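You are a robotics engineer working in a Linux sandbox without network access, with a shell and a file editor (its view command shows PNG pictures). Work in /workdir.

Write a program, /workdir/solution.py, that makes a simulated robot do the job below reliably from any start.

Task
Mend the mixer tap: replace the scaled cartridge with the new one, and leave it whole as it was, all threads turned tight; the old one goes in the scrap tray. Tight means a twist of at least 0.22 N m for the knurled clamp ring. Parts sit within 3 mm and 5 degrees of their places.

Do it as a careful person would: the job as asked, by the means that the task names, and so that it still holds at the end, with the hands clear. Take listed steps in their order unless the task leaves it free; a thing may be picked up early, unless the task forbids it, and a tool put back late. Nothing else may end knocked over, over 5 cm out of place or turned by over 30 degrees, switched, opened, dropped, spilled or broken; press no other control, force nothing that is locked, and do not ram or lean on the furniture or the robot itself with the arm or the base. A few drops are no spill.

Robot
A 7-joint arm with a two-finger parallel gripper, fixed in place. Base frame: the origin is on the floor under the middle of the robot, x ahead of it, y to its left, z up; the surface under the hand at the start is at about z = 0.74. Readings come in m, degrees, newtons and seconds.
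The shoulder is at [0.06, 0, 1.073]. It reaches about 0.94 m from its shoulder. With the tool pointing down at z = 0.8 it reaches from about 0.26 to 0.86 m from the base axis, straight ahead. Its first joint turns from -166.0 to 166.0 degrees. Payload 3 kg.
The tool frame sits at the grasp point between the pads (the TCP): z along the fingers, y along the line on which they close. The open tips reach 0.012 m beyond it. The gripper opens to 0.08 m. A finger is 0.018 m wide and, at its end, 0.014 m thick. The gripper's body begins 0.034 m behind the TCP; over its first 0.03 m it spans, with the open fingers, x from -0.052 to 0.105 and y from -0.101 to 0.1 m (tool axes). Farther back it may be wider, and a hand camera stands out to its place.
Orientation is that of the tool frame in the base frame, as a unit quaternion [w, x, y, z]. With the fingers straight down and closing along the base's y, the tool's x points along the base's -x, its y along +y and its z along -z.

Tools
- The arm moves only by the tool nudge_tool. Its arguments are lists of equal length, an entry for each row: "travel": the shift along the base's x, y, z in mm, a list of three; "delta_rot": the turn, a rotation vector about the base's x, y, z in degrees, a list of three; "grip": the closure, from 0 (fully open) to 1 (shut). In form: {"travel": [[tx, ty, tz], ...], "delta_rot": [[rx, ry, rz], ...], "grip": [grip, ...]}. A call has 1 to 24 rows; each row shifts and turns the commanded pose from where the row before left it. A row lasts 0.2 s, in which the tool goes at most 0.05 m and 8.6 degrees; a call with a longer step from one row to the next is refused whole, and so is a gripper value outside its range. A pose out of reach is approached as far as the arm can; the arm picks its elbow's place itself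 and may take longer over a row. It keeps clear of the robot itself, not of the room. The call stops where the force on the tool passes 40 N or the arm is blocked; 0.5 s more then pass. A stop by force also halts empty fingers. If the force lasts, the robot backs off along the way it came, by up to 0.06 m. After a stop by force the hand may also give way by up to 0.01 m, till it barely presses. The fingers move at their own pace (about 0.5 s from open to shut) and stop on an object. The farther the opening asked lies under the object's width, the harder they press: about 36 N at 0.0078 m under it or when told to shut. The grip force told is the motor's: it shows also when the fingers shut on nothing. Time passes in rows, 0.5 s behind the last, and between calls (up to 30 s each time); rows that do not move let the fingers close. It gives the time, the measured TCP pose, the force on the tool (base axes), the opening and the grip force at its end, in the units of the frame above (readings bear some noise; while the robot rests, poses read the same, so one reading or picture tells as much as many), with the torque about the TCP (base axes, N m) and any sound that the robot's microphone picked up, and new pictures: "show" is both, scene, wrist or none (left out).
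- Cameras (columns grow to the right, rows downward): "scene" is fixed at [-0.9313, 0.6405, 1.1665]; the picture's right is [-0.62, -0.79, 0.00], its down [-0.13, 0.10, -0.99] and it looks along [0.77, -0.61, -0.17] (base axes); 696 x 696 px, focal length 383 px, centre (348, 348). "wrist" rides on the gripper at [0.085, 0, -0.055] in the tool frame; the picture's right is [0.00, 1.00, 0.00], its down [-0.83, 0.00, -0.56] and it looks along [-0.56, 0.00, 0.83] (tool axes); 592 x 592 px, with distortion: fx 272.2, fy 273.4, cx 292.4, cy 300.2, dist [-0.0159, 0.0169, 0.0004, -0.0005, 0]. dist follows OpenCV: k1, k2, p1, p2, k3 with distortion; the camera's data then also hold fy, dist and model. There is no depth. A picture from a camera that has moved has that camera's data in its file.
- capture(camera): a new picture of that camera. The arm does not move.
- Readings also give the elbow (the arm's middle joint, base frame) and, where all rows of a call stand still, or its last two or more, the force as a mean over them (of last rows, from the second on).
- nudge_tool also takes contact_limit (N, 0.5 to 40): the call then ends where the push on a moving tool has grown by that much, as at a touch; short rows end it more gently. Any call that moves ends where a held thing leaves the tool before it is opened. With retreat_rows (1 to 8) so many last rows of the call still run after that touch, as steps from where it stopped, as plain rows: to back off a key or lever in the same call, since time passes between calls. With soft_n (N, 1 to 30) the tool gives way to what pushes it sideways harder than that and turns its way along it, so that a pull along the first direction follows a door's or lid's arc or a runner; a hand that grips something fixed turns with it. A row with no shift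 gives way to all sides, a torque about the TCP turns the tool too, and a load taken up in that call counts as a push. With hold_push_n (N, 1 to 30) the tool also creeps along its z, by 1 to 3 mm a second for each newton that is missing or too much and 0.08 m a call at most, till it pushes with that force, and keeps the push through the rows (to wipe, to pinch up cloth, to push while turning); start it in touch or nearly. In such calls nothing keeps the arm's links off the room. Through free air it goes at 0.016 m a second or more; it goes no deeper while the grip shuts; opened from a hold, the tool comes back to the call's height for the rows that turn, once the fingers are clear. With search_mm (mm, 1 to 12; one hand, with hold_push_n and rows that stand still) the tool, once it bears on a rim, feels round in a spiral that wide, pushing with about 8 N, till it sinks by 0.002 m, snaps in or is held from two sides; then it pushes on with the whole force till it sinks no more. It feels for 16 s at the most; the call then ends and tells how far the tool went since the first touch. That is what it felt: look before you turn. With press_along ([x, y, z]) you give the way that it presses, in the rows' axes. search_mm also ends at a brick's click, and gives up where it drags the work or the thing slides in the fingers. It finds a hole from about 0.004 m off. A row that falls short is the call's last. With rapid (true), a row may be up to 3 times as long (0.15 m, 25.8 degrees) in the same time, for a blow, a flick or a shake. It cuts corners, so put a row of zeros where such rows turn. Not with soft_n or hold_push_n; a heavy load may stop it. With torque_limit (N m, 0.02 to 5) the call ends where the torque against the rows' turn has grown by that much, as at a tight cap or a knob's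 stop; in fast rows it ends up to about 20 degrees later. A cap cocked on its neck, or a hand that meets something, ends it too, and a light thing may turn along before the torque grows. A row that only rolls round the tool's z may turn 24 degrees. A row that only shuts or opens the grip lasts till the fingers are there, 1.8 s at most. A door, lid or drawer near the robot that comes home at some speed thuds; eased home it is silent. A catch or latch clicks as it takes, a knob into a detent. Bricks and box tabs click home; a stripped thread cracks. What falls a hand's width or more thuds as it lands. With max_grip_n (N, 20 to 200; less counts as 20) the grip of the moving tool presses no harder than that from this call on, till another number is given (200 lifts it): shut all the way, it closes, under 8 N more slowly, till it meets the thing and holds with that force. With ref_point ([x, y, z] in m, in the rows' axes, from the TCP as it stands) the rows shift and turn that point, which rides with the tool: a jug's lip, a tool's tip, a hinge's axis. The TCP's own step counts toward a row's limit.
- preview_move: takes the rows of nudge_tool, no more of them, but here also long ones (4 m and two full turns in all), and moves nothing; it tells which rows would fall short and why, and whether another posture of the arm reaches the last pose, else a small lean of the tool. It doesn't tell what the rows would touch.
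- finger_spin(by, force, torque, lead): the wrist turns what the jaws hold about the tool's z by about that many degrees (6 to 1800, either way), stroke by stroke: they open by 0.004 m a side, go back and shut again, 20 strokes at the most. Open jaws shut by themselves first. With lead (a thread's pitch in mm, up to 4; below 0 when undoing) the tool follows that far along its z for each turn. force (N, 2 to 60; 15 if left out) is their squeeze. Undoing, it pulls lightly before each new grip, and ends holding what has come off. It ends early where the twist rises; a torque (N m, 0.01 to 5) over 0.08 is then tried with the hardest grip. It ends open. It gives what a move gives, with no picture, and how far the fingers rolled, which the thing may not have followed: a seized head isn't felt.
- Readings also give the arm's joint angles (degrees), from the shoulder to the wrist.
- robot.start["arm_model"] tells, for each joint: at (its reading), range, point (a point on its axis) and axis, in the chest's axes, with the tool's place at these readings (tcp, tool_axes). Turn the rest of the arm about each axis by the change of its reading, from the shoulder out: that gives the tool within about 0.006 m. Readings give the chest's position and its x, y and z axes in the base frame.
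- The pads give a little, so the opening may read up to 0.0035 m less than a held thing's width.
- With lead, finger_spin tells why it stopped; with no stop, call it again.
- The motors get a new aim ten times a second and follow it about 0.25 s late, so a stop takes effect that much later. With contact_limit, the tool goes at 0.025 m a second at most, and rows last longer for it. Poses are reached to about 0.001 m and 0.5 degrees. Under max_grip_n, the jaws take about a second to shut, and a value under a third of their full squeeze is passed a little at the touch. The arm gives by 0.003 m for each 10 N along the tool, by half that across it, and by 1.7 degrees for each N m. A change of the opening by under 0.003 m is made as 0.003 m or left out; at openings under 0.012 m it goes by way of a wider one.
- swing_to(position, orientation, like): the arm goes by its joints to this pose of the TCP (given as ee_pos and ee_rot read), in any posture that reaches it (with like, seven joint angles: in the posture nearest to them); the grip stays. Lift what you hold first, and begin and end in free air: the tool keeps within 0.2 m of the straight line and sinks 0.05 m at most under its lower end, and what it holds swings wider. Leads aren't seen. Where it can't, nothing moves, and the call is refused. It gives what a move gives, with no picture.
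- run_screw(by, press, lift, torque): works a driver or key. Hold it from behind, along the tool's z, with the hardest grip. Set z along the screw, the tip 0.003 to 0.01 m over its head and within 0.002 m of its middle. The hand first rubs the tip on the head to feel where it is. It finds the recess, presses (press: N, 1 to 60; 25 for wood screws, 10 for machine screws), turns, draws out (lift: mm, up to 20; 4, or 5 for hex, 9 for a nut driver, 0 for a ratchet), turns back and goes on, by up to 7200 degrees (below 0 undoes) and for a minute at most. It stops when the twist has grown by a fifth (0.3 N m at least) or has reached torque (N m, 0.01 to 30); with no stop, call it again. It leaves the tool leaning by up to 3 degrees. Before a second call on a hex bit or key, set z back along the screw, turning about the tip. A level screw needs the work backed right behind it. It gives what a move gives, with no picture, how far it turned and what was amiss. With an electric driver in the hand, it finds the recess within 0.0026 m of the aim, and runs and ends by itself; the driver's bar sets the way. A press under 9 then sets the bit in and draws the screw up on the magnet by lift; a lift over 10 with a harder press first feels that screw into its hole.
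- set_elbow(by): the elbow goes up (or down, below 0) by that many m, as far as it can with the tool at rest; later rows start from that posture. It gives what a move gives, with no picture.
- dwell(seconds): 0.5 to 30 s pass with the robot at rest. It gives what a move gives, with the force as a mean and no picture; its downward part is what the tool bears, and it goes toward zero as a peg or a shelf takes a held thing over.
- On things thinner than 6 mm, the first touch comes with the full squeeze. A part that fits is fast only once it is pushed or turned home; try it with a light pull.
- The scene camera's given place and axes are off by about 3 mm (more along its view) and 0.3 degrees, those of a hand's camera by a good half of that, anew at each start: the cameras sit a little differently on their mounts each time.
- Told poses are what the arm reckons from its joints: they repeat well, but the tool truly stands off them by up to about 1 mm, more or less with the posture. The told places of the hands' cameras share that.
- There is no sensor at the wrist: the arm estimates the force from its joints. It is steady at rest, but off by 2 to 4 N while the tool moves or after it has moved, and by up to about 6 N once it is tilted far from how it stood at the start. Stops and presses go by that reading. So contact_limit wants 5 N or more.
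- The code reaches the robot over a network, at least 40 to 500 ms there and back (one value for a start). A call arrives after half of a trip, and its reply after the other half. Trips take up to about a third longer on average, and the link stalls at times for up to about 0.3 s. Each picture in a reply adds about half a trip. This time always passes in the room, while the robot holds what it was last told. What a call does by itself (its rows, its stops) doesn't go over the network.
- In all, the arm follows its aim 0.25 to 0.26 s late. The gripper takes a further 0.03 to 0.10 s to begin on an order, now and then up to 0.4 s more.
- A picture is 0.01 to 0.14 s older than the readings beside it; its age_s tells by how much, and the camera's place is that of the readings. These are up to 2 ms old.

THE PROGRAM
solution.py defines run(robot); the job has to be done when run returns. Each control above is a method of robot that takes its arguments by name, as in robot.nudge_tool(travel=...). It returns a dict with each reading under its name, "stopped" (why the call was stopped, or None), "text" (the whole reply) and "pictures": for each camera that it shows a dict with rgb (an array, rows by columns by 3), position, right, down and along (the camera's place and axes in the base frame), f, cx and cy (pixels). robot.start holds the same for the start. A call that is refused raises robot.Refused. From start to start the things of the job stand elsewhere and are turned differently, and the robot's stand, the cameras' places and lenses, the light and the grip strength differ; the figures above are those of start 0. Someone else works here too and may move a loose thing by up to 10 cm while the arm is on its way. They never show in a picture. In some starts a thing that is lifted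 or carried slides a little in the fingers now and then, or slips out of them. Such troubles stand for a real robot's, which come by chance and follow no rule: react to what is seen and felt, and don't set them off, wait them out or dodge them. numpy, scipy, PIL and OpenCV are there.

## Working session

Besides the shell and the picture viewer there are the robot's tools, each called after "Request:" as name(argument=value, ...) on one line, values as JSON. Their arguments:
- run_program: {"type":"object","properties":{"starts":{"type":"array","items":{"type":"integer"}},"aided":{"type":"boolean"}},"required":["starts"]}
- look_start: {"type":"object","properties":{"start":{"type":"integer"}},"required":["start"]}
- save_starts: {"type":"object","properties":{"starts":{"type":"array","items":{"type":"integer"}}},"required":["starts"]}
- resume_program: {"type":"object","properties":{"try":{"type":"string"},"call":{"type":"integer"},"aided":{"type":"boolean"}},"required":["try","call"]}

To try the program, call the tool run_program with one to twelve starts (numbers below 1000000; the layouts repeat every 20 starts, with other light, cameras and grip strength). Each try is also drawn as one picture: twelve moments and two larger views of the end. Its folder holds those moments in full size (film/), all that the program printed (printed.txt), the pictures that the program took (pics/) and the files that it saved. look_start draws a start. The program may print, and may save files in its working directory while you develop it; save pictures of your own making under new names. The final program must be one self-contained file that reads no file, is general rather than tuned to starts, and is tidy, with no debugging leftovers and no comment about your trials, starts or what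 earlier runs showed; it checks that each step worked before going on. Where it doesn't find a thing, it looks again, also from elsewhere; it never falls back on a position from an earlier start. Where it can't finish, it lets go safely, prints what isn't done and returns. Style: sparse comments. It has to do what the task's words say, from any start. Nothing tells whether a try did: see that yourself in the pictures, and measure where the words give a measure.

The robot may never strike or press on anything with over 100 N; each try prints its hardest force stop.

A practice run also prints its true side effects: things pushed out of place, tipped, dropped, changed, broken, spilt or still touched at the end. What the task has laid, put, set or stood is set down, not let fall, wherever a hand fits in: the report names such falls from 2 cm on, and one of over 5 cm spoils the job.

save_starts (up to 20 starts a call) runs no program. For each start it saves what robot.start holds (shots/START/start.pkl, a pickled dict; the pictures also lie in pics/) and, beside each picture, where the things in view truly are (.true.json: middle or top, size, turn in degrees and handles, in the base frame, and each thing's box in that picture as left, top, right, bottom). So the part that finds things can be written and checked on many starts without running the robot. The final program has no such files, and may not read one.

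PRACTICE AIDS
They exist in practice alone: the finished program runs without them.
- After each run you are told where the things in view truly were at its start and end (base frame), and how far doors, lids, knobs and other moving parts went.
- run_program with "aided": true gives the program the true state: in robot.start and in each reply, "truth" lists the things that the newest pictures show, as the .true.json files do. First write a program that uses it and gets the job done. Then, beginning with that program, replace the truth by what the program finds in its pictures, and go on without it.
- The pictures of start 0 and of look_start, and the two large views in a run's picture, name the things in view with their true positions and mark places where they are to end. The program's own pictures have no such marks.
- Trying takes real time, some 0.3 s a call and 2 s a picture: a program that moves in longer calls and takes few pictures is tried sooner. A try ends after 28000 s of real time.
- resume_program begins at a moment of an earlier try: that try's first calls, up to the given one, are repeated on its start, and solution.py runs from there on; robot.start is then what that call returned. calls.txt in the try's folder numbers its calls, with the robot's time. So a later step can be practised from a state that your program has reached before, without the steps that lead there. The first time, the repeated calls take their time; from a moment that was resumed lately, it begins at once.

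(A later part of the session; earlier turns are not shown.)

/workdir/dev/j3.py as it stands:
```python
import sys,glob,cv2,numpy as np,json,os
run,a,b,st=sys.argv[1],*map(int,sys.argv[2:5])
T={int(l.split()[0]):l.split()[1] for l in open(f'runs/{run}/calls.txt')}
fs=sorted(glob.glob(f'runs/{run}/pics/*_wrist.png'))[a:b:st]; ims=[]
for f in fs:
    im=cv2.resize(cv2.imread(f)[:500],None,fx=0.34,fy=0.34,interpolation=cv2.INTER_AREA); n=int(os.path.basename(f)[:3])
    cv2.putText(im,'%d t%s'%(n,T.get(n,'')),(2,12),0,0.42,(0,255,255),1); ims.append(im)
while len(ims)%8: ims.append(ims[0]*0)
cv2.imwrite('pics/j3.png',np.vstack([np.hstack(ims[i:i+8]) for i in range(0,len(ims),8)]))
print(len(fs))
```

Request:
run_program(starts=[93,84,85,86,87,88,89,90,91,92,101,103], aided=true)

```text
start 93: the program ran to its end; ended at 394 s after 173 calls; force stops 0; side effects: none; picture: runs/048_start93/film.png
truly, at the start (base frame, m): new cartridge middle [0.323, 0.461, 0.774], turned -16.0 degrees; mixer shroud middle [0.617, 0.284, 0.858], turned -45.0 degrees; mixer lever middle [0.592, 0.26, 0.883], turned -45.0 degrees; scrap tray top [0.749, 0.091, 0.744], turned -34.0 degrees; spare parts tray middle [0.368, 0.375, 0.745], turned -41.0 degrees
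truly, at the end (base frame, m): new cartridge middle [0.323, 0.461, 0.774], turned -16.0 degrees; knurled clamp ring middle [0.647, -0.041, 0.75], turned 50.0 degrees; mixer shroud middle [0.398, 0.204, 0.749], turned -45.0 degrees; mixer lever middle [0.538, 0.07, 0.755], turned -106.0 degrees; scaled cartridge middle [0.747, 0.093, 0.778], turned -44.0 degrees; scrap tray top [0.749, 0.091, 0.744], turned -34.0 degrees; scrap tray middle [0.749, 0.091, 0.755], turned -34.0 degrees; mixer tap body middle [0.598, 0.266, 0.794], turned -45.0 degrees; mixer tap leaflet middle [0.793, 0.429, 0.873], turned -56.0 degrees

start 84: the program ran to its end; ended at 333 s after 172 calls; force stops 0; side effects: none; picture: runs/048_start84/film.png
truly, at the start (base frame, m): new cartridge middle [0.025, 0.396, 0.774], turned 131.0 degrees; mixer shroud middle [0.335, 0.537, 0.858], turned 0.0 degrees; mixer lever middle [0.335, 0.502, 0.883], turned 0.0 degrees; scrap tray top [0.582, 0.483, 0.744], turned -28.0 degrees; mixer tap body middle [0.335, 0.511, 0.794], turned 0.0 degrees; mixer tap leaflet middle [0.39, 0.749, 0.873], turned 6.0 degrees; spare parts tray middle [0.073, 0.506, 0.745], turned 17.0 degrees
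truly, at the end (base frame, m): knurled clamp ring middle [0.309, 0.324, 0.75], turned -8.0 degrees; mixer shroud middle [0.46, 0.347, 0.749], turned 0.0 degrees; mixer lever middle [0.185, 0.341, 0.755], turned 0.0 degrees; scaled cartridge middle [0.577, 0.484, 0.778], turned -42.0 degrees; scrap tray top [0.582, 0.483, 0.744], turned -28.0 degrees; scrap tray middle [0.582, 0.483, 0.755], turned -28.0 degrees; mixer tap body middle [0.335, 0.511, 0.794], turned 0.0 degrees; mixer tap leaflet middle [0.39, 0.749, 0.873], turned 6.0 degrees

start 85: the program ran to its end; ended at 329 s after 176 calls; force stops 0; side effects: none; picture: runs/048_start85/film.png
truly, at the start (base frame, m): new cartridge middle [0.363, -0.316, 0.778], turned 166.0 degrees; mixer shroud middle [0.214, -0.617, 0.858], turned -135.0 degrees; mixer lever middle [0.189, -0.592, 0.883], turned -135.0 degrees; scrap tray top [0.004, -0.722, 0.744], turned -110.0 degrees; scrap tray middle [0.004, -0.722, 0.755], turned -110.0 degrees
truly, at the end (base frame, m): new cartridge middle [0.363, -0.316, 0.778], turned 166.0 degrees; knurled clamp ring middle [-0.114, -0.645, 0.75], turned -45.0 degrees; mixer shroud middle [0.03, -0.503, 0.749], turned -135.0 degrees; mixer lever middle [0.176, -0.361, 0.755], turned 165.0 degrees; scaled cartridge middle [0.003, -0.695, 0.778], turned -177.0 degrees; scrap tray middle [0.004, -0.722, 0.755], turned -110.0 degrees; mixer tap body middle [0.195, -0.598, 0.794], turned -135.0 degrees; mixer tap leaflet middle [0.364, -0.783, 0.873], turned -143.0 degrees

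start 86: the program ran to its end; ended at 312 s after 165 calls; force stops 0; side effects: none; picture: runs/048_start86/film.png
truly, at the start (base frame, m): new cartridge middle [0.419, 0.265, 0.778], turned 136.0 degrees; mixer shroud middle [0.687, 0.143, 0.858], turned -45.0 degrees; mixer lever middle [0.663, 0.118, 0.883], turned -45.0 degrees; scrap tray top [0.8, -0.061, 0.744], turned -48.0 degrees
truly, at the end (base frame, m): new cartridge middle [0.419, 0.265, 0.778], turned 136.0 degrees; knurled clamp ring middle [0.717, -0.185, 0.75], turned 40.0 degrees; mixer shroud middle [0.609, -0.077, 0.749], turned -45.0 degrees; mixer lever middle [0.472, 0.062, 0.755], turned 15.0 degrees; scaled cartridge middle [0.794, -0.06, 0.761], turned -140.0 degrees; scrap tray top [0.8, -0.061, 0.744], turned -48.0 degrees; scrap tray middle [0.8, -0.061, 0.755], turned -48.0 degrees; mixer tap body middle [0.669, 0.124, 0.794], turned -45.0 degrees; mixer tap leaflet middle [0.867, 0.251, 0.873], turned -35.0 degrees

start 87: the program ran to its end; ended at 259 s after 151 calls; force stops 0; side effects: none; picture: runs/048_start87/film.png
truly, at the start (base frame, m): new cartridge middle [0.305, 0.477, 0.774], turned 35.0 degrees; mixer shroud middle [0.617, 0.284, 0.858], turned -45.0 degrees; mixer lever middle [0.592, 0.26, 0.883], turned -45.0 degrees; scrap tray top [0.715, 0.028, 0.744], turned -61.0 degrees; spare parts tray middle [0.396, 0.4, 0.745], turned -44.0 degrees; yellow pyjama top middle [0.332, 0.762, 0.775], its own corners (two of the hem, then the upper outer ends) [[0.28, 0.712, 0.742], [0.32, 0.754, 0.741], [0.424, 0.727, 0.744], [0.243, 0.761, 0.741]], the middle of its top edge [0.416, 0.818, 0.742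], 19% lying open
truly, at the end (base frame, m): new cartridge middle [0.305, 0.477, 0.774], turned 35.0 degrees; knurled clamp ring middle [0.29, 0.31, 0.75], turned 50.0 degrees; mixer shroud middle [0.539, 0.065, 0.749], turned -105.0 degrees; mixer lever middle [0.403, 0.205, 0.755], turned 15.0 degrees; scaled cartridge middle [0.692, 0.026, 0.778], turned -87.0 degrees; scrap tray middle [0.715, 0.028, 0.755], turned -61.0 degrees; mixer tap body middle [0.598, 0.265, 0.794], turned -45.0 degrees

start 88: the program ran to its end; ended at 322 s after 172 calls; force stops 0; side effects: none; picture: runs/048_start88/film.png
truly, at the start (base frame, m): new cartridge middle [0.419, 0.322, 0.778], turned -156.0 degrees; mixer shroud middle [0.652, 0.178, 0.858], turned -45.0 degrees; mixer lever middle [0.627, 0.153, 0.883], turned -45.0 degrees; scrap tray top [0.786, -0.058, 0.744], turned -21.0 degrees; spare parts tray middle [0.458, 0.344, 0.745], turned -35.0 degrees
truly, at the end (base frame, m): new cartridge middle [0.419, 0.322, 0.778], turned -156.0 degrees; knurled clamp ring middle [0.467, 0.066, 0.75], turned 52.0 degrees; mixer shroud middle [0.573, -0.042, 0.749], turned -45.0 degrees; mixer lever middle [0.391, 0.164, 0.755], turned -45.0 degrees; scaled cartridge middle [0.783, -0.058, 0.778], turned -81.0 degrees; scrap tray top [0.786, -0.058, 0.744], turned -21.0 degrees; scrap tray middle [0.786, -0.058, 0.755], turned -21.0 degrees; mixer tap body middle [0.633, 0.16, 0.794], turned -45.0 degrees

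start 89: the program ran to its end; ended at 437 s after 249 calls; force stops 0; side effects: none; picture: runs/048_start89/film.png
truly, at the start (base frame, m): new cartridge middle [0.434, 0.371, 0.774], turned -65.0 degrees; mixer shroud middle [0.758, 0.214, 0.858], turned -45.0 degrees; mixer lever middle [0.733, 0.189, 0.883], turned -45.0 degrees; scrap tray top [0.937, 0.015, 0.744], turned -42.0 degrees; yellow pyjama top middle [0.473, 0.691, 0.775], its own corners (two of the hem, then the upper outer ends) [[0.421, 0.641, 0.742], [0.461, 0.683, 0.741], [0.565, 0.657, 0.744], [0.384, 0.69, 0.741]], the middle of its top edge [0.557, 0.747, 0.742], 19% lying open; spare parts tray middle [0.548, 0.312, 0.745], turned -30.0 degrees
truly, at the end (base frame, m): new cartridge middle [0.434, 0.371, 0.774], turned -65.0 degrees; knurled clamp ring middle [0.643, 0.029, 0.75], turned 69.0 degrees; mixer lever middle [0.744, -0.048, 0.755], turned -45.0 degrees; scaled cartridge middle [0.914, 0.012, 0.778], turned -84.0 degrees; scrap tray top [0.937, 0.014, 0.744], turned -42.0 degrees; scrap tray middle [0.937, 0.014, 0.755], turned -42.0 degrees; mixer tap body middle [0.739, 0.195, 0.794], turned -45.0 degrees; mixer tap leaflet middle [0.954, 0.329, 0.873], turned -55.0 degrees

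start 90: the program ran to its end; ended at 235 s after 143 calls; force stops 0; side effects: none; picture: runs/048_start90/film.png
truly, at the start (base frame, m): new cartridge middle [0.404, 0.336, 0.778], turned 136.0 degrees; mixer shroud middle [0.652, 0.178, 0.858], turned -45.0 degrees; mixer lever middle [0.627, 0.153, 0.883], turned -45.0 degrees; scrap tray top [0.771, -0.085, 0.744], turned -58.0 degrees
truly, at the end (base frame, m): new cartridge middle [0.404, 0.336, 0.778], turned 136.0 degrees; knurled clamp ring middle [0.329, 0.207, 0.75], turned 30.0 degrees; mixer shroud middle [0.429, 0.133, 0.749], turned -45.0 degrees; mixer lever middle [0.572, -0.035, 0.755], turned -105.0 degrees; scaled cartridge middle [0.748, -0.082, 0.778], turned -97.0 degrees; scrap tray middle [0.771, -0.085, 0.755], turned -58.0 degrees; mixer tap body middle [0.633, 0.159, 0.794], turned -45.0 degrees; mixer tap leaflet middle [0.844, 0.283, 0.873], turned -43.0 degrees

start 91: the program ran to its end; ended at 339 s after 168 calls; force stops 0; side effects: none; picture: runs/048_start91/film.png
truly, at the start (base frame, m): new cartridge middle [0.445, 0.293, 0.778], turned -40.0 degrees; mixer shroud middle [0.652, 0.178, 0.858], turned -45.0 degrees; mixer lever middle [0.627, 0.153, 0.883], turned -45.0 degrees; scrap tray top [0.81, -0.054, 0.744], turned -18.0 degrees
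truly, at the end (base frame, m): new cartridge middle [0.445, 0.293, 0.778], turned -40.0 degrees; knurled clamp ring middle [0.676, -0.147, 0.75], turned 53.0 degrees; mixer shroud middle [0.431, 0.101, 0.749], turned -45.0 degrees; mixer lever middle [0.572, -0.036, 0.755], turned -105.0 degrees; scaled cartridge middle [0.807, -0.056, 0.761], turned -38.0 degrees; scrap tray top [0.81, -0.054, 0.744], turned -18.0 degrees; scrap tray middle [0.81, -0.054, 0.755], turned -18.0 degrees; mixer tap body middle [0.633, 0.16, 0.794], turned -45.0 degrees

start 92: the program ran to its end; ended at 681 s after 290 calls; force stops 0; side effects: none; picture: runs/048_start92/film.png
truly, at the start (base frame, m): new cartridge middle [0.506, 0.415, 0.778], turned 136.0 degrees; mixer shroud middle [0.723, 0.249, 0.858], turned -45.0 degrees; mixer lever middle [0.698, 0.224, 0.883], turned -45.0 degrees; scrap tray top [0.871, 0.081, 0.744], turned -29.0 degrees
truly, at the end (base frame, m): knurled clamp ring middle [0.539, 0.137, 0.75], turned -36.0 degrees; mixer shroud middle [0.676, 0.026, 0.749], turned -45.0 degrees; mixer lever middle [0.462, 0.234, 0.755], turned -45.0 degrees; scaled cartridge middle [0.85, 0.079, 0.778], turned -84.0 degrees; scrap tray top [0.871, 0.081, 0.744], turned -29.0 degrees; scrap tray middle [0.871, 0.081, 0.755], turned -29.0 degrees; mixer tap body middle [0.704, 0.23, 0.794], turned -45.0 degrees; mixer tap leaflet middle [0.889, 0.393, 0.873], turned -44.0 degrees

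start 101: the program ran to its end; ended at 413 s after 209 calls; force stops 0; side effects: none; picture: runs/048_start101/film.png
truly, at the start (base frame, m): new cartridge middle [0.057, 0.608, 0.778], turned -30.0 degrees; mixer shroud middle [0.285, 0.687, 0.858], turned 0.0 degrees; mixer lever middle [0.285, 0.652, 0.883], turned 0.0 degrees; scrap tray top [0.507, 0.677, 0.744], turned -25.0 degrees
truly, at the end (base frame, m): new cartridge middle [0.057, 0.608, 0.778], turned -30.0 degrees; mixer shroud middle [0.16, 0.497, 0.749], turned 0.0 degrees; mixer lever middle [0.461, 0.492, 0.755], turned 0.0 degrees; scaled cartridge middle [0.497, 0.659, 0.778], turned 165.0 degrees; scrap tray middle [0.507, 0.677, 0.755], turned -25.0 degrees; mixer tap body middle [0.285, 0.66, 0.794], turned 0.0 degrees; mixer tap leaflet middle [0.249, 0.914, 0.873], turned 8.0 degrees

start 103: the program ran to its end; ended at 374 s after 180 calls; force stops 0; side effects: none; picture: runs/048_start103/film.png
truly, at the start (base frame, m): new cartridge middle [0.435, 0.377, 0.778], turned 116.0 degrees; mixer shroud middle [0.652, 0.249, 0.858], turned -45.0 degrees; mixer lever middle [0.627, 0.224, 0.883], turned -45.0 degrees; scrap tray top [0.8, 0.04, 0.744], turned -21.0 degrees; spare parts tray middle [0.422, 0.347, 0.745], turned -70.0 degrees
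truly, at the end (base frame, m): new cartridge middle [0.435, 0.377, 0.778], turned 116.0 degrees; knurled clamp ring middle [0.68, -0.078, 0.75], turned 46.0 degrees; mixer lever middle [0.573, 0.034, 0.755], turned -105.0 degrees; scaled cartridge middle [0.775, 0.036, 0.778], turned -47.0 degrees; scrap tray top [0.801, 0.04, 0.744], turned -21.0 degrees; scrap tray middle [0.801, 0.04, 0.755], turned -21.0 degrees; mixer tap body middle [0.633, 0.23, 0.794], turned -45.0 degrees; mixer tap leaflet middle [0.857, 0.376, 0.873], turned -47.0 degrees
```

```bash
cd /workdir; for d in runs/048_*; do echo "== $d"; awk '/remove old/{f=1} f' $d/printed.txt | grep -E "DROP|Stopped|raised|survey|lay_down|scrapped|drag_free|pick|! " | sed 's/J \[[^]]*\]//' | cut -c1-175; done
```

```text
== runs/048_start101
 212.3   DROP old cartridge [-12. -90. 187.]
 212.3  scrap raised Lost() w 0.0797
 243.5   survey old cartridge at [-275   40   15] -> [-284   53   36] lean 167 sup 0.21 #41 
 277.2   survey old cartridge at [  0   0 123] -> [  2  15 125] lean 61 sup 0.58 #45 TRUE [  0  16 125] tilt 60
 321.1    ! stopped in row 8: the force on the tool changed by as much as was aske None  [39.3 476.8 789.6 y-9.4 11.3 57.8] [0.1, 2.2, 1.9]
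 321.1    lay_down view -> True  hand [39.3 476.8 789.6 y-9.4 11.3 57.8] lean 59 F [0.1, 2.2, 1.9] part lean 0 low 3.9
 333.1   scrapped  -> False 
 352.5   survey old cartridge at [-210  250   36] -> [-210  248   34] lean 1 sup 0.66 #55 TRUE [-212  249   34] tilt 0
 352.5  pick old cartridge
 408.1  scrapped  -> True 
Stopped: test ends. Not done: fit the new cartridge; fit the clamp ring; fit the shroud; fit the lever.
== runs/048_start103
 244.5   ! None thud  [744.8 89.0 927.6 y13.6 -0.1 -0.0] [0.5, 1.2, 0.8]
 244.5   DROP old cartridge [ -47. -179.  188.]
 244.5  scrap raised Lost() w 0.0799
 280.7   survey old cartridge at [ -30 -110   15] -> [ -27 -108   33] lean 0 sup 0.63 #42 TRUE [ -27 -108   35] tilt 0
 280.7  pick old cartridge
 317.8    survey old cartridge at [ -27 -108   33] -> [ -27 -108   33] lean 0 sup 0.63 #47 TRUE [ -27 -108   35] tilt 0
 370.1  scrapped  -> True 
Stopped: test ends. Not done: fit the new cartridge; fit the clamp ring; fit the shroud; fit the lever.
== runs/048_start84
 242.6   ! None thud  [565.2 464.7 926.3 y42.5 -0.2 0.3] [0.2, 0.1, -0.3]
 242.6   DROP old cartridge [ -71. -230.  186.]
 242.6  scrap raised Lost() w 0.0801
 277.9   survey old cartridge at [ -60 -190   15] -> [ -58 -184   38] lean 1 sup 0.60 #42 TRUE [ -58 -183   38] tilt 0
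 322.4    ! stopped in row 8: the force on the tool changed by as much as was aske None  [578.3 484.4 796.1 y90.2 -1.4 0.1] [0.6, -0.1, 1.0]
 322.4    lay_down view -> True  hand [578.3 484.4 796.1 y90.2 -1.4 0.1] lean 1 F [0.6, -0.1, 1.0] part lean 1 low 6.8
 329.4   scrapped  -> True 
Stopped: test ends. Not done: fit the new cartridge; fit the clamp ring; fit the shroud; fit the lever.
== runs/048_start85
 227.2   ! None thud  [55.8 -676.5 927.5 y-82.1 -0.2 0.1] [0.5, 2.5, 1.8]
 227.2   DROP old cartridge [ -69. -153.  187.]
 227.2  scrap raised Lost() w 0.0798
 262.2   survey old cartridge at [ -45 -100   15] -> [-44 -96  33] lean 0 sup 0.65 #41 TRUE [-45 -94  33] tilt 0
 262.2  pick old cartridge
 325.8  scrapped  -> True 
Stopped: test ends. Not done: fit the new cartridge; fit the clamp ring; fit the shroud; fit the lever.
== runs/048_start86
 222.6   ! None thud  [777.9 -60.6 926.8 y-5.2 0.2 -0.2] [2.1, 1.1, 1.4]
 222.6   DROP old cartridge [ -80. -208.  187.]
 222.6  scrap raised Lost() w 0.0798
 258.2   survey old cartridge at [ -55 -105   15] -> [ -53 -104   20] lean 89 sup 0.57 #41 TRUE [ -54 -103   19] tilt 86
 302.5    ! stopped in row 9: the force on the tool changed by as much as was aske None  [807.1 -72.3 763.7 y130.2 -3.5 -2.9] [-0.8, 0.3, 0.8]
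 302.5    lay_down view -> True  hand [807.1 -72.3 763.7 y130.2 -3.5 -2.9] lean 5 F [-0.8, 0.3, 0.8] part lean 89 low 5.9
 308.9   scrapped  -> True 
Stopped: test ends. Not done: fit the new cartridge; fit the clamp ring; fit the shroud; fit the lever.
== runs/048_start87
 229.1   DROP old cartridge [ -0.  -0. 180.]
 229.1  take_off raised Lost() w 0.0801
 256.3  scrapped  -> True 
Stopped: test ends. Not done: fit the new cartridge; fit the clamp ring; fit the shroud; fit the lever.
== runs/048_start88
 236.1   DROP old cartridge [ -44. -122.  187.]
 236.1  scrap raised Lost() w 0.0796
 269.3   survey old cartridge at [ -5 -55  15] -> [-11 -49  49] lean 1 sup 0.65 #45 TRUE [-13 -50  50] tilt 0
 312.8    ! stopped in row 9: the force on the tool changed by as much as was aske None  [783.9 -60.5 790.5 y80.0 30.8 -5.7] [-1.6, -0.7, -0.7]
 312.8    lay_down view -> True  hand [783.9 -60.5 790.5 y80.0 30.8 -5.7] lean 31 F [-1.6, -0.7, -0.7] part lean 1 low 6.1
 319.4   scrapped  -> True 
Stopped: test ends. Not done: fit the new cartridge; fit the clamp ring; fit the shroud; fit the lever.
== runs/048_start89
 225.3   ! None thud  [875.2 42.7 927.3 y6.8 0.2 -16.6] [0.9, 0.9, -1.6]
 225.3   DROP old cartridge [ -38. -204.  187.]
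 225.3  scrap raised Lost() w 0.0799
 242.3   ! None None OUT OF REACH [841.5 138.7 1011.3 y-32.5 -0.1 -0.4] [0.1, -0.6, 0.4]
 247.6   ! None None OUT OF REACH [855.2 117.4 936.6 y45.0 0.3 -0.0] [0.4, 1.5, -1.3]
 249.2   ! None None OUT OF REACH [854.9 118.5 939.5 y48.7 0.2 -0.1] [1.0, 1.3, -1.6]
 249.9   survey old cartridge at [  45 -140   15] -> [  49 -139   16] lean 97 sup 0.65 #45 TRUE [  51 -139   16] tilt 90
 289.8    ! stopped in row 7: the force on the tool changed by as much as was aske None  [788.2 -129.5 765.6 y96.2 17.9 -6.2] [-0.4, -0.5, 0.0]
 289.8    lay_down view -> True  hand [788.2 -129.5 765.6 y96.2 17.9 -6.2] lean 19 F [-0.4, -0.5, 0.0] part lean 90 low 3.7
 295.8   scrapped  -> False 
 315.4   survey old cartridge at [-209 -250   20] -> [-200 -255   16] lean 93 sup 0.60 #54 TRUE [-201 -254   16] tilt 90
 359.9    ! stopped in row 7: the force on the tool changed by as much as was aske None  [433.7 240.4 791.4 y-46.7 45.1 46.1] [1.7, 0.5, 0.4]
 359.9    lay_down view -> True  hand [433.7 240.4 791.4 y-46.7 45.1 46.1] lean 65 F [1.7, 0.5, 0.4] part lean 8 low 5.6
 371.7   scrapped  -> False 
 389.1   survey old cartridge at [-210  250   39] -> [-210  244   33] lean 1 sup 0.64 #64 TRUE [-211  244   33] tilt 0
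 389.1  pick old cartridge
 433.9  scrapped  -> True 
Stopped: test ends. Not done: fit the new cartridge; fit the clamp ring; fit the shroud; fit the lever.
== runs/048_start90
 205.8   DROP old cartridge [  0.   1. 180.]
 205.8  take_off raised Lost() w 0.0794
 232.4  scrapped  -> True 
Stopped: test ends. Not done: fit the new cartridge; fit the clamp ring; fit the shroud; fit the lever.
== runs/048_start91
 245.0   ! None thud  [752.2 3.0 926.7 y7.8 0.4 0.1] [-1.2, 1.1, -2.0]
 245.0   DROP old cartridge [ -51. -196.  186.]
 245.0  scrap raised Lost() w 0.0795
 281.1   survey old cartridge at [ -75 -150   15] -> [ -81 -165   17] lean 92 sup 0.67 #43 TRUE [ -80 -166   16] tilt 90
 329.0    ! stopped in row 9: the force on the tool changed by as much as was aske None  [808.1 -57.2 765.8 y140.1 3.2 2.4] [-1.9, -1.1, 1.8]
 329.0    lay_down view -> True  hand [808.1 -57.2 765.8 y140.1 3.2 2.4] lean 4 F [-1.9, -1.1, 1.8] part lean 91 low 4.4
 335.6   scrapped  -> True 
Stopped: test ends. Not done: fit the new cartridge; fit the clamp ring; fit the shroud; fit the lever.
== runs/048_start92
 285.0   DROP old cartridge [ -22. -138.  187.]
 285.0  scrap raised Lost() w 0.0802
 324.0   survey old cartridge at [-105  -65   15] -> [-86 -67  17] lean 94 sup 0.56 #45 TRUE [-86 -66  17] tilt 90
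 342.9   drag_free old cartridge list0
 361.1    ! stopped in row 6: the force on the tool changed by as much as was aske None  [708.8 141.3 787.0 y120.0 -0.2 -0.0] [-1.6, 1.2, 1.4]
 372.7   drag_free  -> True 
 396.0   survey old cartridge at [-94 -96  17] -> [-94 -84  17] lean 93 sup 0.52 #51 TRUE [-94 -83  17] tilt 90
 443.0    ! stopped in row 9: the force on the tool changed by as much as was aske None  [751.1 -72.2 761.7 y83.3 -37.9 4.7] [-2.3, 0.0, 1.5]
 443.0    lay_down view -> True  hand [751.1 -72.2 761.7 y83.3 -37.9 4.7] lean 38 F [-2.3, 0.0, 1.5] part lean 89 low 1.4
 454.8   scrapped  -> False 
 477.1   survey old cartridge at [-210 -250   19] -> [-205 -246   17] lean 95 sup 0.56 #61 TRUE [-205 -246   17] tilt 90
 508.2    ! stopped in row 6: the held thing left the tool; the commanded pose is  None  [747.1 -72.0 789.6 y176.7 6.4 22.1] [-0.5, 1.3, 0.4]
 508.2    take_fallen raised Lost() w 0.0
 539.8   survey old cartridge at [-205 -246   17] -> [-200 -248   18] lean 95 sup 0.56 #67 TRUE [-199 -248   17] tilt 90
 593.1    ! stopped in row 4: the force on the tool changed by as much as was aske None  [768.6 -34.9 775.2 y-90.2 55.1 -0.1] [0.7, 2.7, 2.5]
 593.1    lay_down view -> True  hand [768.6 -34.9 775.2 y-90.2 55.1 -0.1] lean 55 F [0.7, 2.7, 2.5] part lean 15 low 16.5
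 601.3   scrapped  -> False 
 623.0   survey old cartridge at [-160 -226   51] -> [-170 -235   34] lean 1 sup 0.62 #76 TRUE [-170 -235   34] tilt 0
 623.0  pick old cartridge
 676.9  scrapped  -> True 
Stopped: test ends. Not done: fit the new cartridge; fit the clamp ring; fit the shroud; fit the lever.
== runs/048_start93
 258.3   DROP old cartridge [-27. -91. 187.]
 258.3  scrap raised Lost() w 0.0799
 297.9   survey old cartridge at [-275 -235   15] -> [-230 -237   40] lean 33 sup 0.22 #41 
 332.0   survey old cartridge at [  0   0 123] -> [ -1   4 124] lean 10 sup 0.55 #45 TRUE [ -1   4 124] tilt 9
 382.7    ! stopped in row 9: the force on the tool changed by as much as was aske None  [748.1 92.5 796.3 y135.2 5.1 5.7] [0.4, 1.7, 2.3]
 382.7    lay_down view -> True  hand [748.1 92.5 796.3 y135.2 5.1 5.7] lean 8 F [0.4, 1.7, 2.3] part lean 1 low 6.3
 390.2   scrapped  -> True 
Stopped: test ends. Not done: fit the new cartridge; fit the clamp ring; fit the shroud; fit the lever.
```

```bash
cd /workdir; cp dev/sol.py dev/sol_v7.py; cp dev/sol.py solution.py; python3 -c "import solution"; md5sum solution.py; grep -nE "truth|open\(|pickle|start [0-9]|#" solution.py | grep -v "# ---"
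```

```text
aaf6abd3732a8ab4bead0b614e9297b0  solution.py
206:# A part in any attitude. core: its edges that are the same all round its axis; holds: heights on
207:# that axis, each with the width there (mm); blueness: the range of its colour.
221:# seat, poised: the foot's height over the bench when home and just before it meets the tap;
222:# sunk: how much of it is hidden when home (mm); grip: the TCP over its foot; push: N to put it home.
617:            # Seen from below, the ring nearly passes for an upright one.
624:# The palm, the camera's bracket and the wrist: x0, x1, half y, z0.
916:            # On its side, the shroud mirrors the bench and shows fewer edges.
1420:            # Coming from above each time keeps the joints' friction the same.
```

Request:
run_program(starts=[94,95,96,97,98,99,100,102,104,105,109,113], aided=false)

```text
start 94: the program ran to its end; ended at 594 s after 346 calls; force stops 0; side effects: none; picture: runs/049_start94/film.png
truly, at the start (base frame, m): new cartridge middle [0.495, 0.338, 0.778], turned 48.0 degrees; mixer shroud middle [0.687, 0.214, 0.858], turned -45.0 degrees; mixer lever middle [0.663, 0.189, 0.883], turned -45.0 degrees; scrap tray top [0.816, -0.016, 0.744], turned -12.0 degrees
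truly, at the end (base frame, m): mixer shroud middle [0.687, 0.214, 0.858], turned -45.0 degrees; mixer lever middle [0.662, 0.189, 0.883], turned -46.0 degrees; scaled cartridge middle [0.791, -0.018, 0.778], turned -83.0 degrees; scrap tray top [0.816, -0.016, 0.744], turned -12.0 degrees; mixer tap body middle [0.668, 0.195, 0.794], turned -45.0 degrees; mixer tap leaflet middle [0.888, 0.351, 0.873], turned -27.0 degrees; spare parts tray middle [0.504, 0.384, 0.745], turned -54.0 degrees; scrap tray middle [0.816, -0.016, 0.755], turned -12.0 degrees
The tap is mended.

start 95: the program ran to its end; ended at 495 s after 303 calls; force stops 1, the hardest at 40 N; side effects: none; picture: runs/049_start95/film.png
truly, at the start (base frame, m): new cartridge middle [0.36, 0.34, 0.774], turned 173.0 degrees; mixer shroud middle [0.617, 0.284, 0.858], turned -45.0 degrees; mixer lever middle [0.592, 0.26, 0.883], turned -45.0 degrees; scrap tray top [0.749, 0.037, 0.744], turned -73.0 degrees; scrap tray middle [0.749, 0.037, 0.755], turned -73.0 degrees; mixer tap body middle [0.598, 0.266, 0.794], turned -45.0 degrees
truly, at the end (base frame, m): mixer shroud middle [0.617, 0.284, 0.858], turned -70.0 degrees; mixer lever middle [0.592, 0.26, 0.883], turned -45.0 degrees; scaled cartridge middle [0.726, 0.033, 0.778], turned -87.0 degrees; scrap tray top [0.749, 0.037, 0.744], turned -73.0 degrees; mixer tap body middle [0.598, 0.266, 0.794], turned -45.0 degrees; mixer tap leaflet middle [0.753, 0.459, 0.873], turned -47.0 degrees; spare parts tray middle [0.425, 0.443, 0.745], turned -31.0 degrees; scrap tray middle [0.749, 0.037, 0.755], turned -73.0 degrees
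The tap is mended.

start 96: the program ran to its end; ended at 574 s after 286 calls; force stops 0; side effects: none; picture: runs/049_start96/film.png
truly, at the start (base frame, m): new cartridge middle [0.487, 0.425, 0.778], turned -125.0 degrees; mixer shroud middle [0.687, 0.284, 0.858], turned -45.0 degrees; mixer lever middle [0.663, 0.26, 0.883], turned -45.0 degrees; scrap tray top [0.844, 0.062, 0.744], turned -65.0 degrees
truly, at the end (base frame, m): mixer shroud middle [0.687, 0.284, 0.858], turned -47.0 degrees; mixer lever middle [0.663, 0.259, 0.883], turned -44.0 degrees; scaled cartridge middle [0.82, 0.059, 0.778], turned -85.0 degrees; scrap tray top [0.844, 0.062, 0.744], turned -65.0 degrees; mixer tap body middle [0.669, 0.266, 0.794], turned -45.0 degrees; mixer tap leaflet middle [0.827, 0.462, 0.873], turned -53.0 degrees; spare parts tray middle [0.52, 0.451, 0.745], turned -32.0 degrees; scrap tray middle [0.844, 0.062, 0.755], turned -65.0 degrees
The tap is mended.

start 97: the program ran to its end; ended at 587 s after 319 calls; force stops 0; side effects: none; picture: runs/049_start97/film.png
truly, at the start (base frame, m): new cartridge middle [0.391, 0.41, 0.774], turned -31.0 degrees; mixer shroud middle [0.652, 0.32, 0.858], turned -45.0 degrees; mixer lever middle [0.627, 0.295, 0.883], turned -45.0 degrees; scrap tray top [0.765, 0.124, 0.744], turned -47.0 degrees; mixer tap body middle [0.633, 0.301, 0.794], turned -45.0 degrees; spare parts tray middle [0.436, 0.486, 0.745], turned -48.0 degrees
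truly, at the end (base frame, m): mixer shroud middle [0.652, 0.32, 0.858], turned -42.0 degrees; mixer lever middle [0.627, 0.295, 0.883], turned -45.0 degrees; scaled cartridge middle [0.741, 0.119, 0.778], turned -80.0 degrees; scrap tray top [0.765, 0.124, 0.744], turned -47.0 degrees; mixer tap body middle [0.633, 0.301, 0.794], turned -45.0 degrees; mixer tap leaflet middle [0.82, 0.459, 0.873], turned -35.0 degrees; scrap tray middle [0.765, 0.124, 0.755], turned -47.0 degrees; spare parts tray middle [0.436, 0.486, 0.745], turned -48.0 degrees
The tap is mended.

start 98: the program ran to its end; ended at 574 s after 318 calls; force stops 0; side effects: none; picture: runs/049_start98/film.png
truly, at the start (base frame, m): new cartridge middle [0.459, 0.391, 0.778], turned -51.0 degrees; mixer shroud middle [0.687, 0.214, 0.858], turned -45.0 degrees; mixer lever middle [0.663, 0.189, 0.883], turned -45.0 degrees; scrap tray top [0.844, 0.054, 0.744], turned -49.0 degrees; spare parts tray middle [0.474, 0.347, 0.745], turned -30.0 degrees
truly, at the end (base frame, m): mixer shroud middle [0.687, 0.214, 0.858], turned -42.0 degrees; mixer lever middle [0.663, 0.189, 0.883], turned -45.0 degrees; scaled cartridge middle [0.819, 0.052, 0.778], turned -86.0 degrees; scrap tray top [0.844, 0.054, 0.744], turned -49.0 degrees; mixer tap body middle [0.669, 0.195, 0.794], turned -45.0 degrees; mixer tap leaflet middle [0.803, 0.406, 0.873], turned -37.0 degrees; scrap tray middle [0.844, 0.054, 0.755], turned -49.0 degrees; spare parts tray middle [0.474, 0.347, 0.745], turned -30.0 degrees
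The tap is mended.

start 99: the program ran to its end; ended at 547 s after 298 calls; force stops 0; side effects: none; picture: runs/049_start99/film.png
truly, at the start (base frame, m): new cartridge middle [0.453, 0.391, 0.778], turned 59.0 degrees; mixer shroud middle [0.687, 0.284, 0.858], turned -45.0 degrees; mixer lever middle [0.663, 0.26, 0.883], turned -45.0 degrees; scrap tray top [0.787, 0.025, 0.744], turned -69.0 degrees
truly, at the end (base frame, m): mixer shroud middle [0.687, 0.284, 0.858], turned -42.0 degrees; mixer lever middle [0.662, 0.26, 0.883], turned -45.0 degrees; scaled cartridge middle [0.764, 0.023, 0.778], turned -93.0 degrees; scrap tray top [0.787, 0.025, 0.744], turned -69.0 degrees; mixer tap body middle [0.669, 0.266, 0.794], turned -45.0 degrees; mixer tap leaflet middle [0.892, 0.419, 0.873], turned -56.0 degrees; scrap tray middle [0.787, 0.025, 0.755], turned -69.0 degrees; spare parts tray middle [0.426, 0.417, 0.745], turned -14.0 degrees
The tap is mended.

start 100: the program ran to its end; ended at 504 s after 298 calls; force stops 0; side effects: none; picture: runs/049_start100/film.png
truly, at the start (base frame, m): new cartridge middle [0.387, 0.384, 0.774], turned 45.0 degrees; mixer shroud middle [0.652, 0.32, 0.858], turned -45.0 degrees; mixer lever middle [0.627, 0.295, 0.883], turned -45.0 degrees
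truly, at the end (base frame, m): mixer shroud middle [0.652, 0.32, 0.858], turned -44.0 degrees; mixer lever middle [0.627, 0.295, 0.883], turned -45.0 degrees; scaled cartridge middle [0.785, 0.096, 0.778], turned -82.0 degrees; scrap tray top [0.808, 0.099, 0.744], turned -54.0 degrees; mixer tap body middle [0.633, 0.301, 0.794], turned -45.0 degrees; mixer tap leaflet middle [0.782, 0.511, 0.873], turned -61.0 degrees; spare parts tray middle [0.479, 0.482, 0.745], turned -42.0 degrees; scrap tray middle [0.808, 0.099, 0.755], turned -54.0 degrees
The tap is mended.

start 102: the program ran to its end; ended at 553 s after 304 calls; force stops 0; side effects: none; picture: runs/049_start102/film.png
truly, at the start (base frame, m): new cartridge middle [0.434, 0.491, 0.778], turned -156.0 degrees; mixer shroud middle [0.617, 0.355, 0.858], turned -45.0 degrees; mixer lever middle [0.592, 0.33, 0.883], turned -45.0 degrees; scrap tray top [0.777, 0.141, 0.744], turned -14.0 degrees; spare parts tray middle [0.407, 0.497, 0.745], turned -64.0 degrees
truly, at the end (base frame, m): mixer shroud middle [0.617, 0.355, 0.858], turned -40.0 degrees; mixer lever middle [0.592, 0.33, 0.883], turned -45.0 degrees; scaled cartridge middle [0.751, 0.133, 0.778], turned -79.0 degrees; scrap tray top [0.777, 0.141, 0.744], turned -14.0 degrees; mixer tap body middle [0.598, 0.336, 0.794], turned -45.0 degrees; mixer tap leaflet middle [0.746, 0.551, 0.873], turned -55.0 degrees; spare parts tray middle [0.407, 0.497, 0.745], turned -64.0 degrees; scrap tray middle [0.777, 0.141, 0.755], turned -14.0 degrees
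The tap is mended.

start 104: the program ran to its end; ended at 1101 s after 535 calls; force stops 0; side effects: none; picture: runs/049_start104/film.png
truly, at the start (base frame, m): new cartridge middle [0.025, 0.396, 0.774], turned 131.0 degrees; mixer shroud middle [0.335, 0.537, 0.858], turned 0.0 degrees; mixer lever middle [0.335, 0.502, 0.883], turned 0.0 degrees; scrap tray top [0.582, 0.482, 0.744], turned -28.0 degrees; mixer tap body middle [0.335, 0.51, 0.794], turned 0.0 degrees; spare parts tray middle [0.073, 0.506, 0.745], turned 17.0 degrees; mixer tap leaflet middle [0.39, 0.749, 0.873], turned 6.0 degrees
truly, at the end (base frame, m): mixer shroud middle [0.335, 0.537, 0.858], turned 0.0 degrees; mixer lever middle [0.334, 0.502, 0.883], turned -1.0 degrees; scaled cartridge middle [0.564, 0.465, 0.778], turned -49.0 degrees; scrap tray top [0.582, 0.482, 0.744], turned -28.0 degrees; mixer tap body middle [0.335, 0.51, 0.794], turned 0.0 degrees; mixer tap leaflet middle [0.39, 0.749, 0.873], turned 6.0 degrees; scrap tray middle [0.582, 0.482, 0.755], turned -28.0 degrees; spare parts tray middle [0.073, 0.506, 0.745], turned 17.0 degrees
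The tap is mended.

start 105: the program ran to its end; ended at 507 s after 306 calls; force stops 0; side effects: none; picture: runs/049_start105/film.png
truly, at the start (base frame, m): new cartridge middle [0.363, -0.316, 0.778], turned 166.0 degrees; mixer shroud middle [0.213, -0.617, 0.858], turned -135.0 degrees; mixer lever middle [0.189, -0.592, 0.883], turned -135.0 degrees; scrap tray top [0.004, -0.722, 0.744], turned -110.0 degrees; mixer tap body middle [0.195, -0.598, 0.794], turned -135.0 degrees; scrap tray middle [0.004, -0.722, 0.755], turned -110.0 degrees
truly, at the end (base frame, m): mixer shroud middle [0.213, -0.617, 0.858], turned 180.0 degrees; mixer lever middle [0.189, -0.592, 0.883], turned -135.0 degrees; scaled cartridge middle [0.003, -0.697, 0.778], turned 176.0 degrees; scrap tray top [0.004, -0.722, 0.744], turned -110.0 degrees; mixer tap body middle [0.195, -0.598, 0.794], turned -135.0 degrees; mixer tap leaflet middle [0.364, -0.783, 0.873], turned -143.0 degrees; scrap tray middle [0.004, -0.722, 0.755], turned -110.0 degrees; spare parts tray middle [0.326, -0.345, 0.745], turned -159.0 degrees
The tap is mended.

start 109: the program ran to its end; ended at 578 s after 304 calls; force stops 0; side effects: none; picture: runs/049_start109/film.png
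truly, at the start (base frame, m): new cartridge middle [0.434, 0.371, 0.774], turned -65.0 degrees; mixer shroud middle [0.758, 0.214, 0.858], turned -45.0 degrees; mixer lever middle [0.733, 0.189, 0.883], turned -45.0 degrees; scrap tray top [0.937, 0.015, 0.744], turned -42.0 degrees
truly, at the end (base frame, m): mixer shroud middle [0.759, 0.214, 0.858], turned -41.0 degrees; mixer lever middle [0.734, 0.189, 0.883], turned -45.0 degrees; scaled cartridge middle [0.914, 0.013, 0.778], turned -90.0 degrees; scrap tray top [0.937, 0.015, 0.744], turned -42.0 degrees; mixer tap body middle [0.74, 0.195, 0.794], turned -45.0 degrees; mixer tap leaflet middle [0.954, 0.329, 0.873], turned -55.0 degrees; spare parts tray middle [0.548, 0.312, 0.745], turned -30.0 degrees; scrap tray middle [0.937, 0.015, 0.755], turned -42.0 degrees
The tap is mended.

start 113: the program ran to its end; ended at 502 s after 293 calls; force stops 0; side effects: none; picture: runs/049_start113/film.png
truly, at the start (base frame, m): new cartridge middle [0.323, 0.461, 0.774], turned -16.0 degrees; mixer shroud middle [0.617, 0.284, 0.858], turned -45.0 degrees; mixer lever middle [0.592, 0.26, 0.883], turned -45.0 degrees; scrap tray top [0.749, 0.091, 0.744], turned -34.0 degrees; spare parts tray middle [0.368, 0.375, 0.745], turned -41.0 degrees
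truly, at the end (base frame, m): mixer shroud middle [0.617, 0.284, 0.858], turned -42.0 degrees; mixer lever middle [0.592, 0.26, 0.883], turned -45.0 degrees; scaled cartridge middle [0.723, 0.088, 0.778], turned -82.0 degrees; scrap tray top [0.749, 0.091, 0.744], turned -34.0 degrees; mixer tap body middle [0.598, 0.266, 0.794], turned -45.0 degrees; mixer tap leaflet middle [0.793, 0.429, 0.873], turned -56.0 degrees; scrap tray middle [0.749, 0.091, 0.755], turned -34.0 degrees; spare parts tray middle [0.368, 0.375, 0.745], turned -41.0 degrees
The tap is mended.
```

```bash
cd /workdir; for d in runs/049_*; do echo $d $(ls $d/pics/*wrist.png | wc -l); done; sed -i 's/fx=0.34,fy=0.34/fx=0.26,fy=0.26/; s/%8/%12/; s/i+8\]/i+12]/; s/len(ims),8)/len(ims),12)/' dev/j3.py; for s in 104 94 95 97 98; do python3 dev/j3.py 049_start$s 12 200 1; cp pics/j3.png pics/k_$s.png; done; cut -d' ' -f3- runs/049_start95/calls.txt | sort | uniq -c
```

```text
runs/049_start100 80
runs/049_start102 81
runs/049_start104 146
runs/049_start105 76
runs/049_start109 80
runs/049_start113 78
runs/049_start94 96
runs/049_start95 80
runs/049_start96 77
runs/049_start97 87
runs/049_start98 84
runs/049_start99 80
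134
84
68
75
72
    302 s nudge_tool
      1 s preview_move
```

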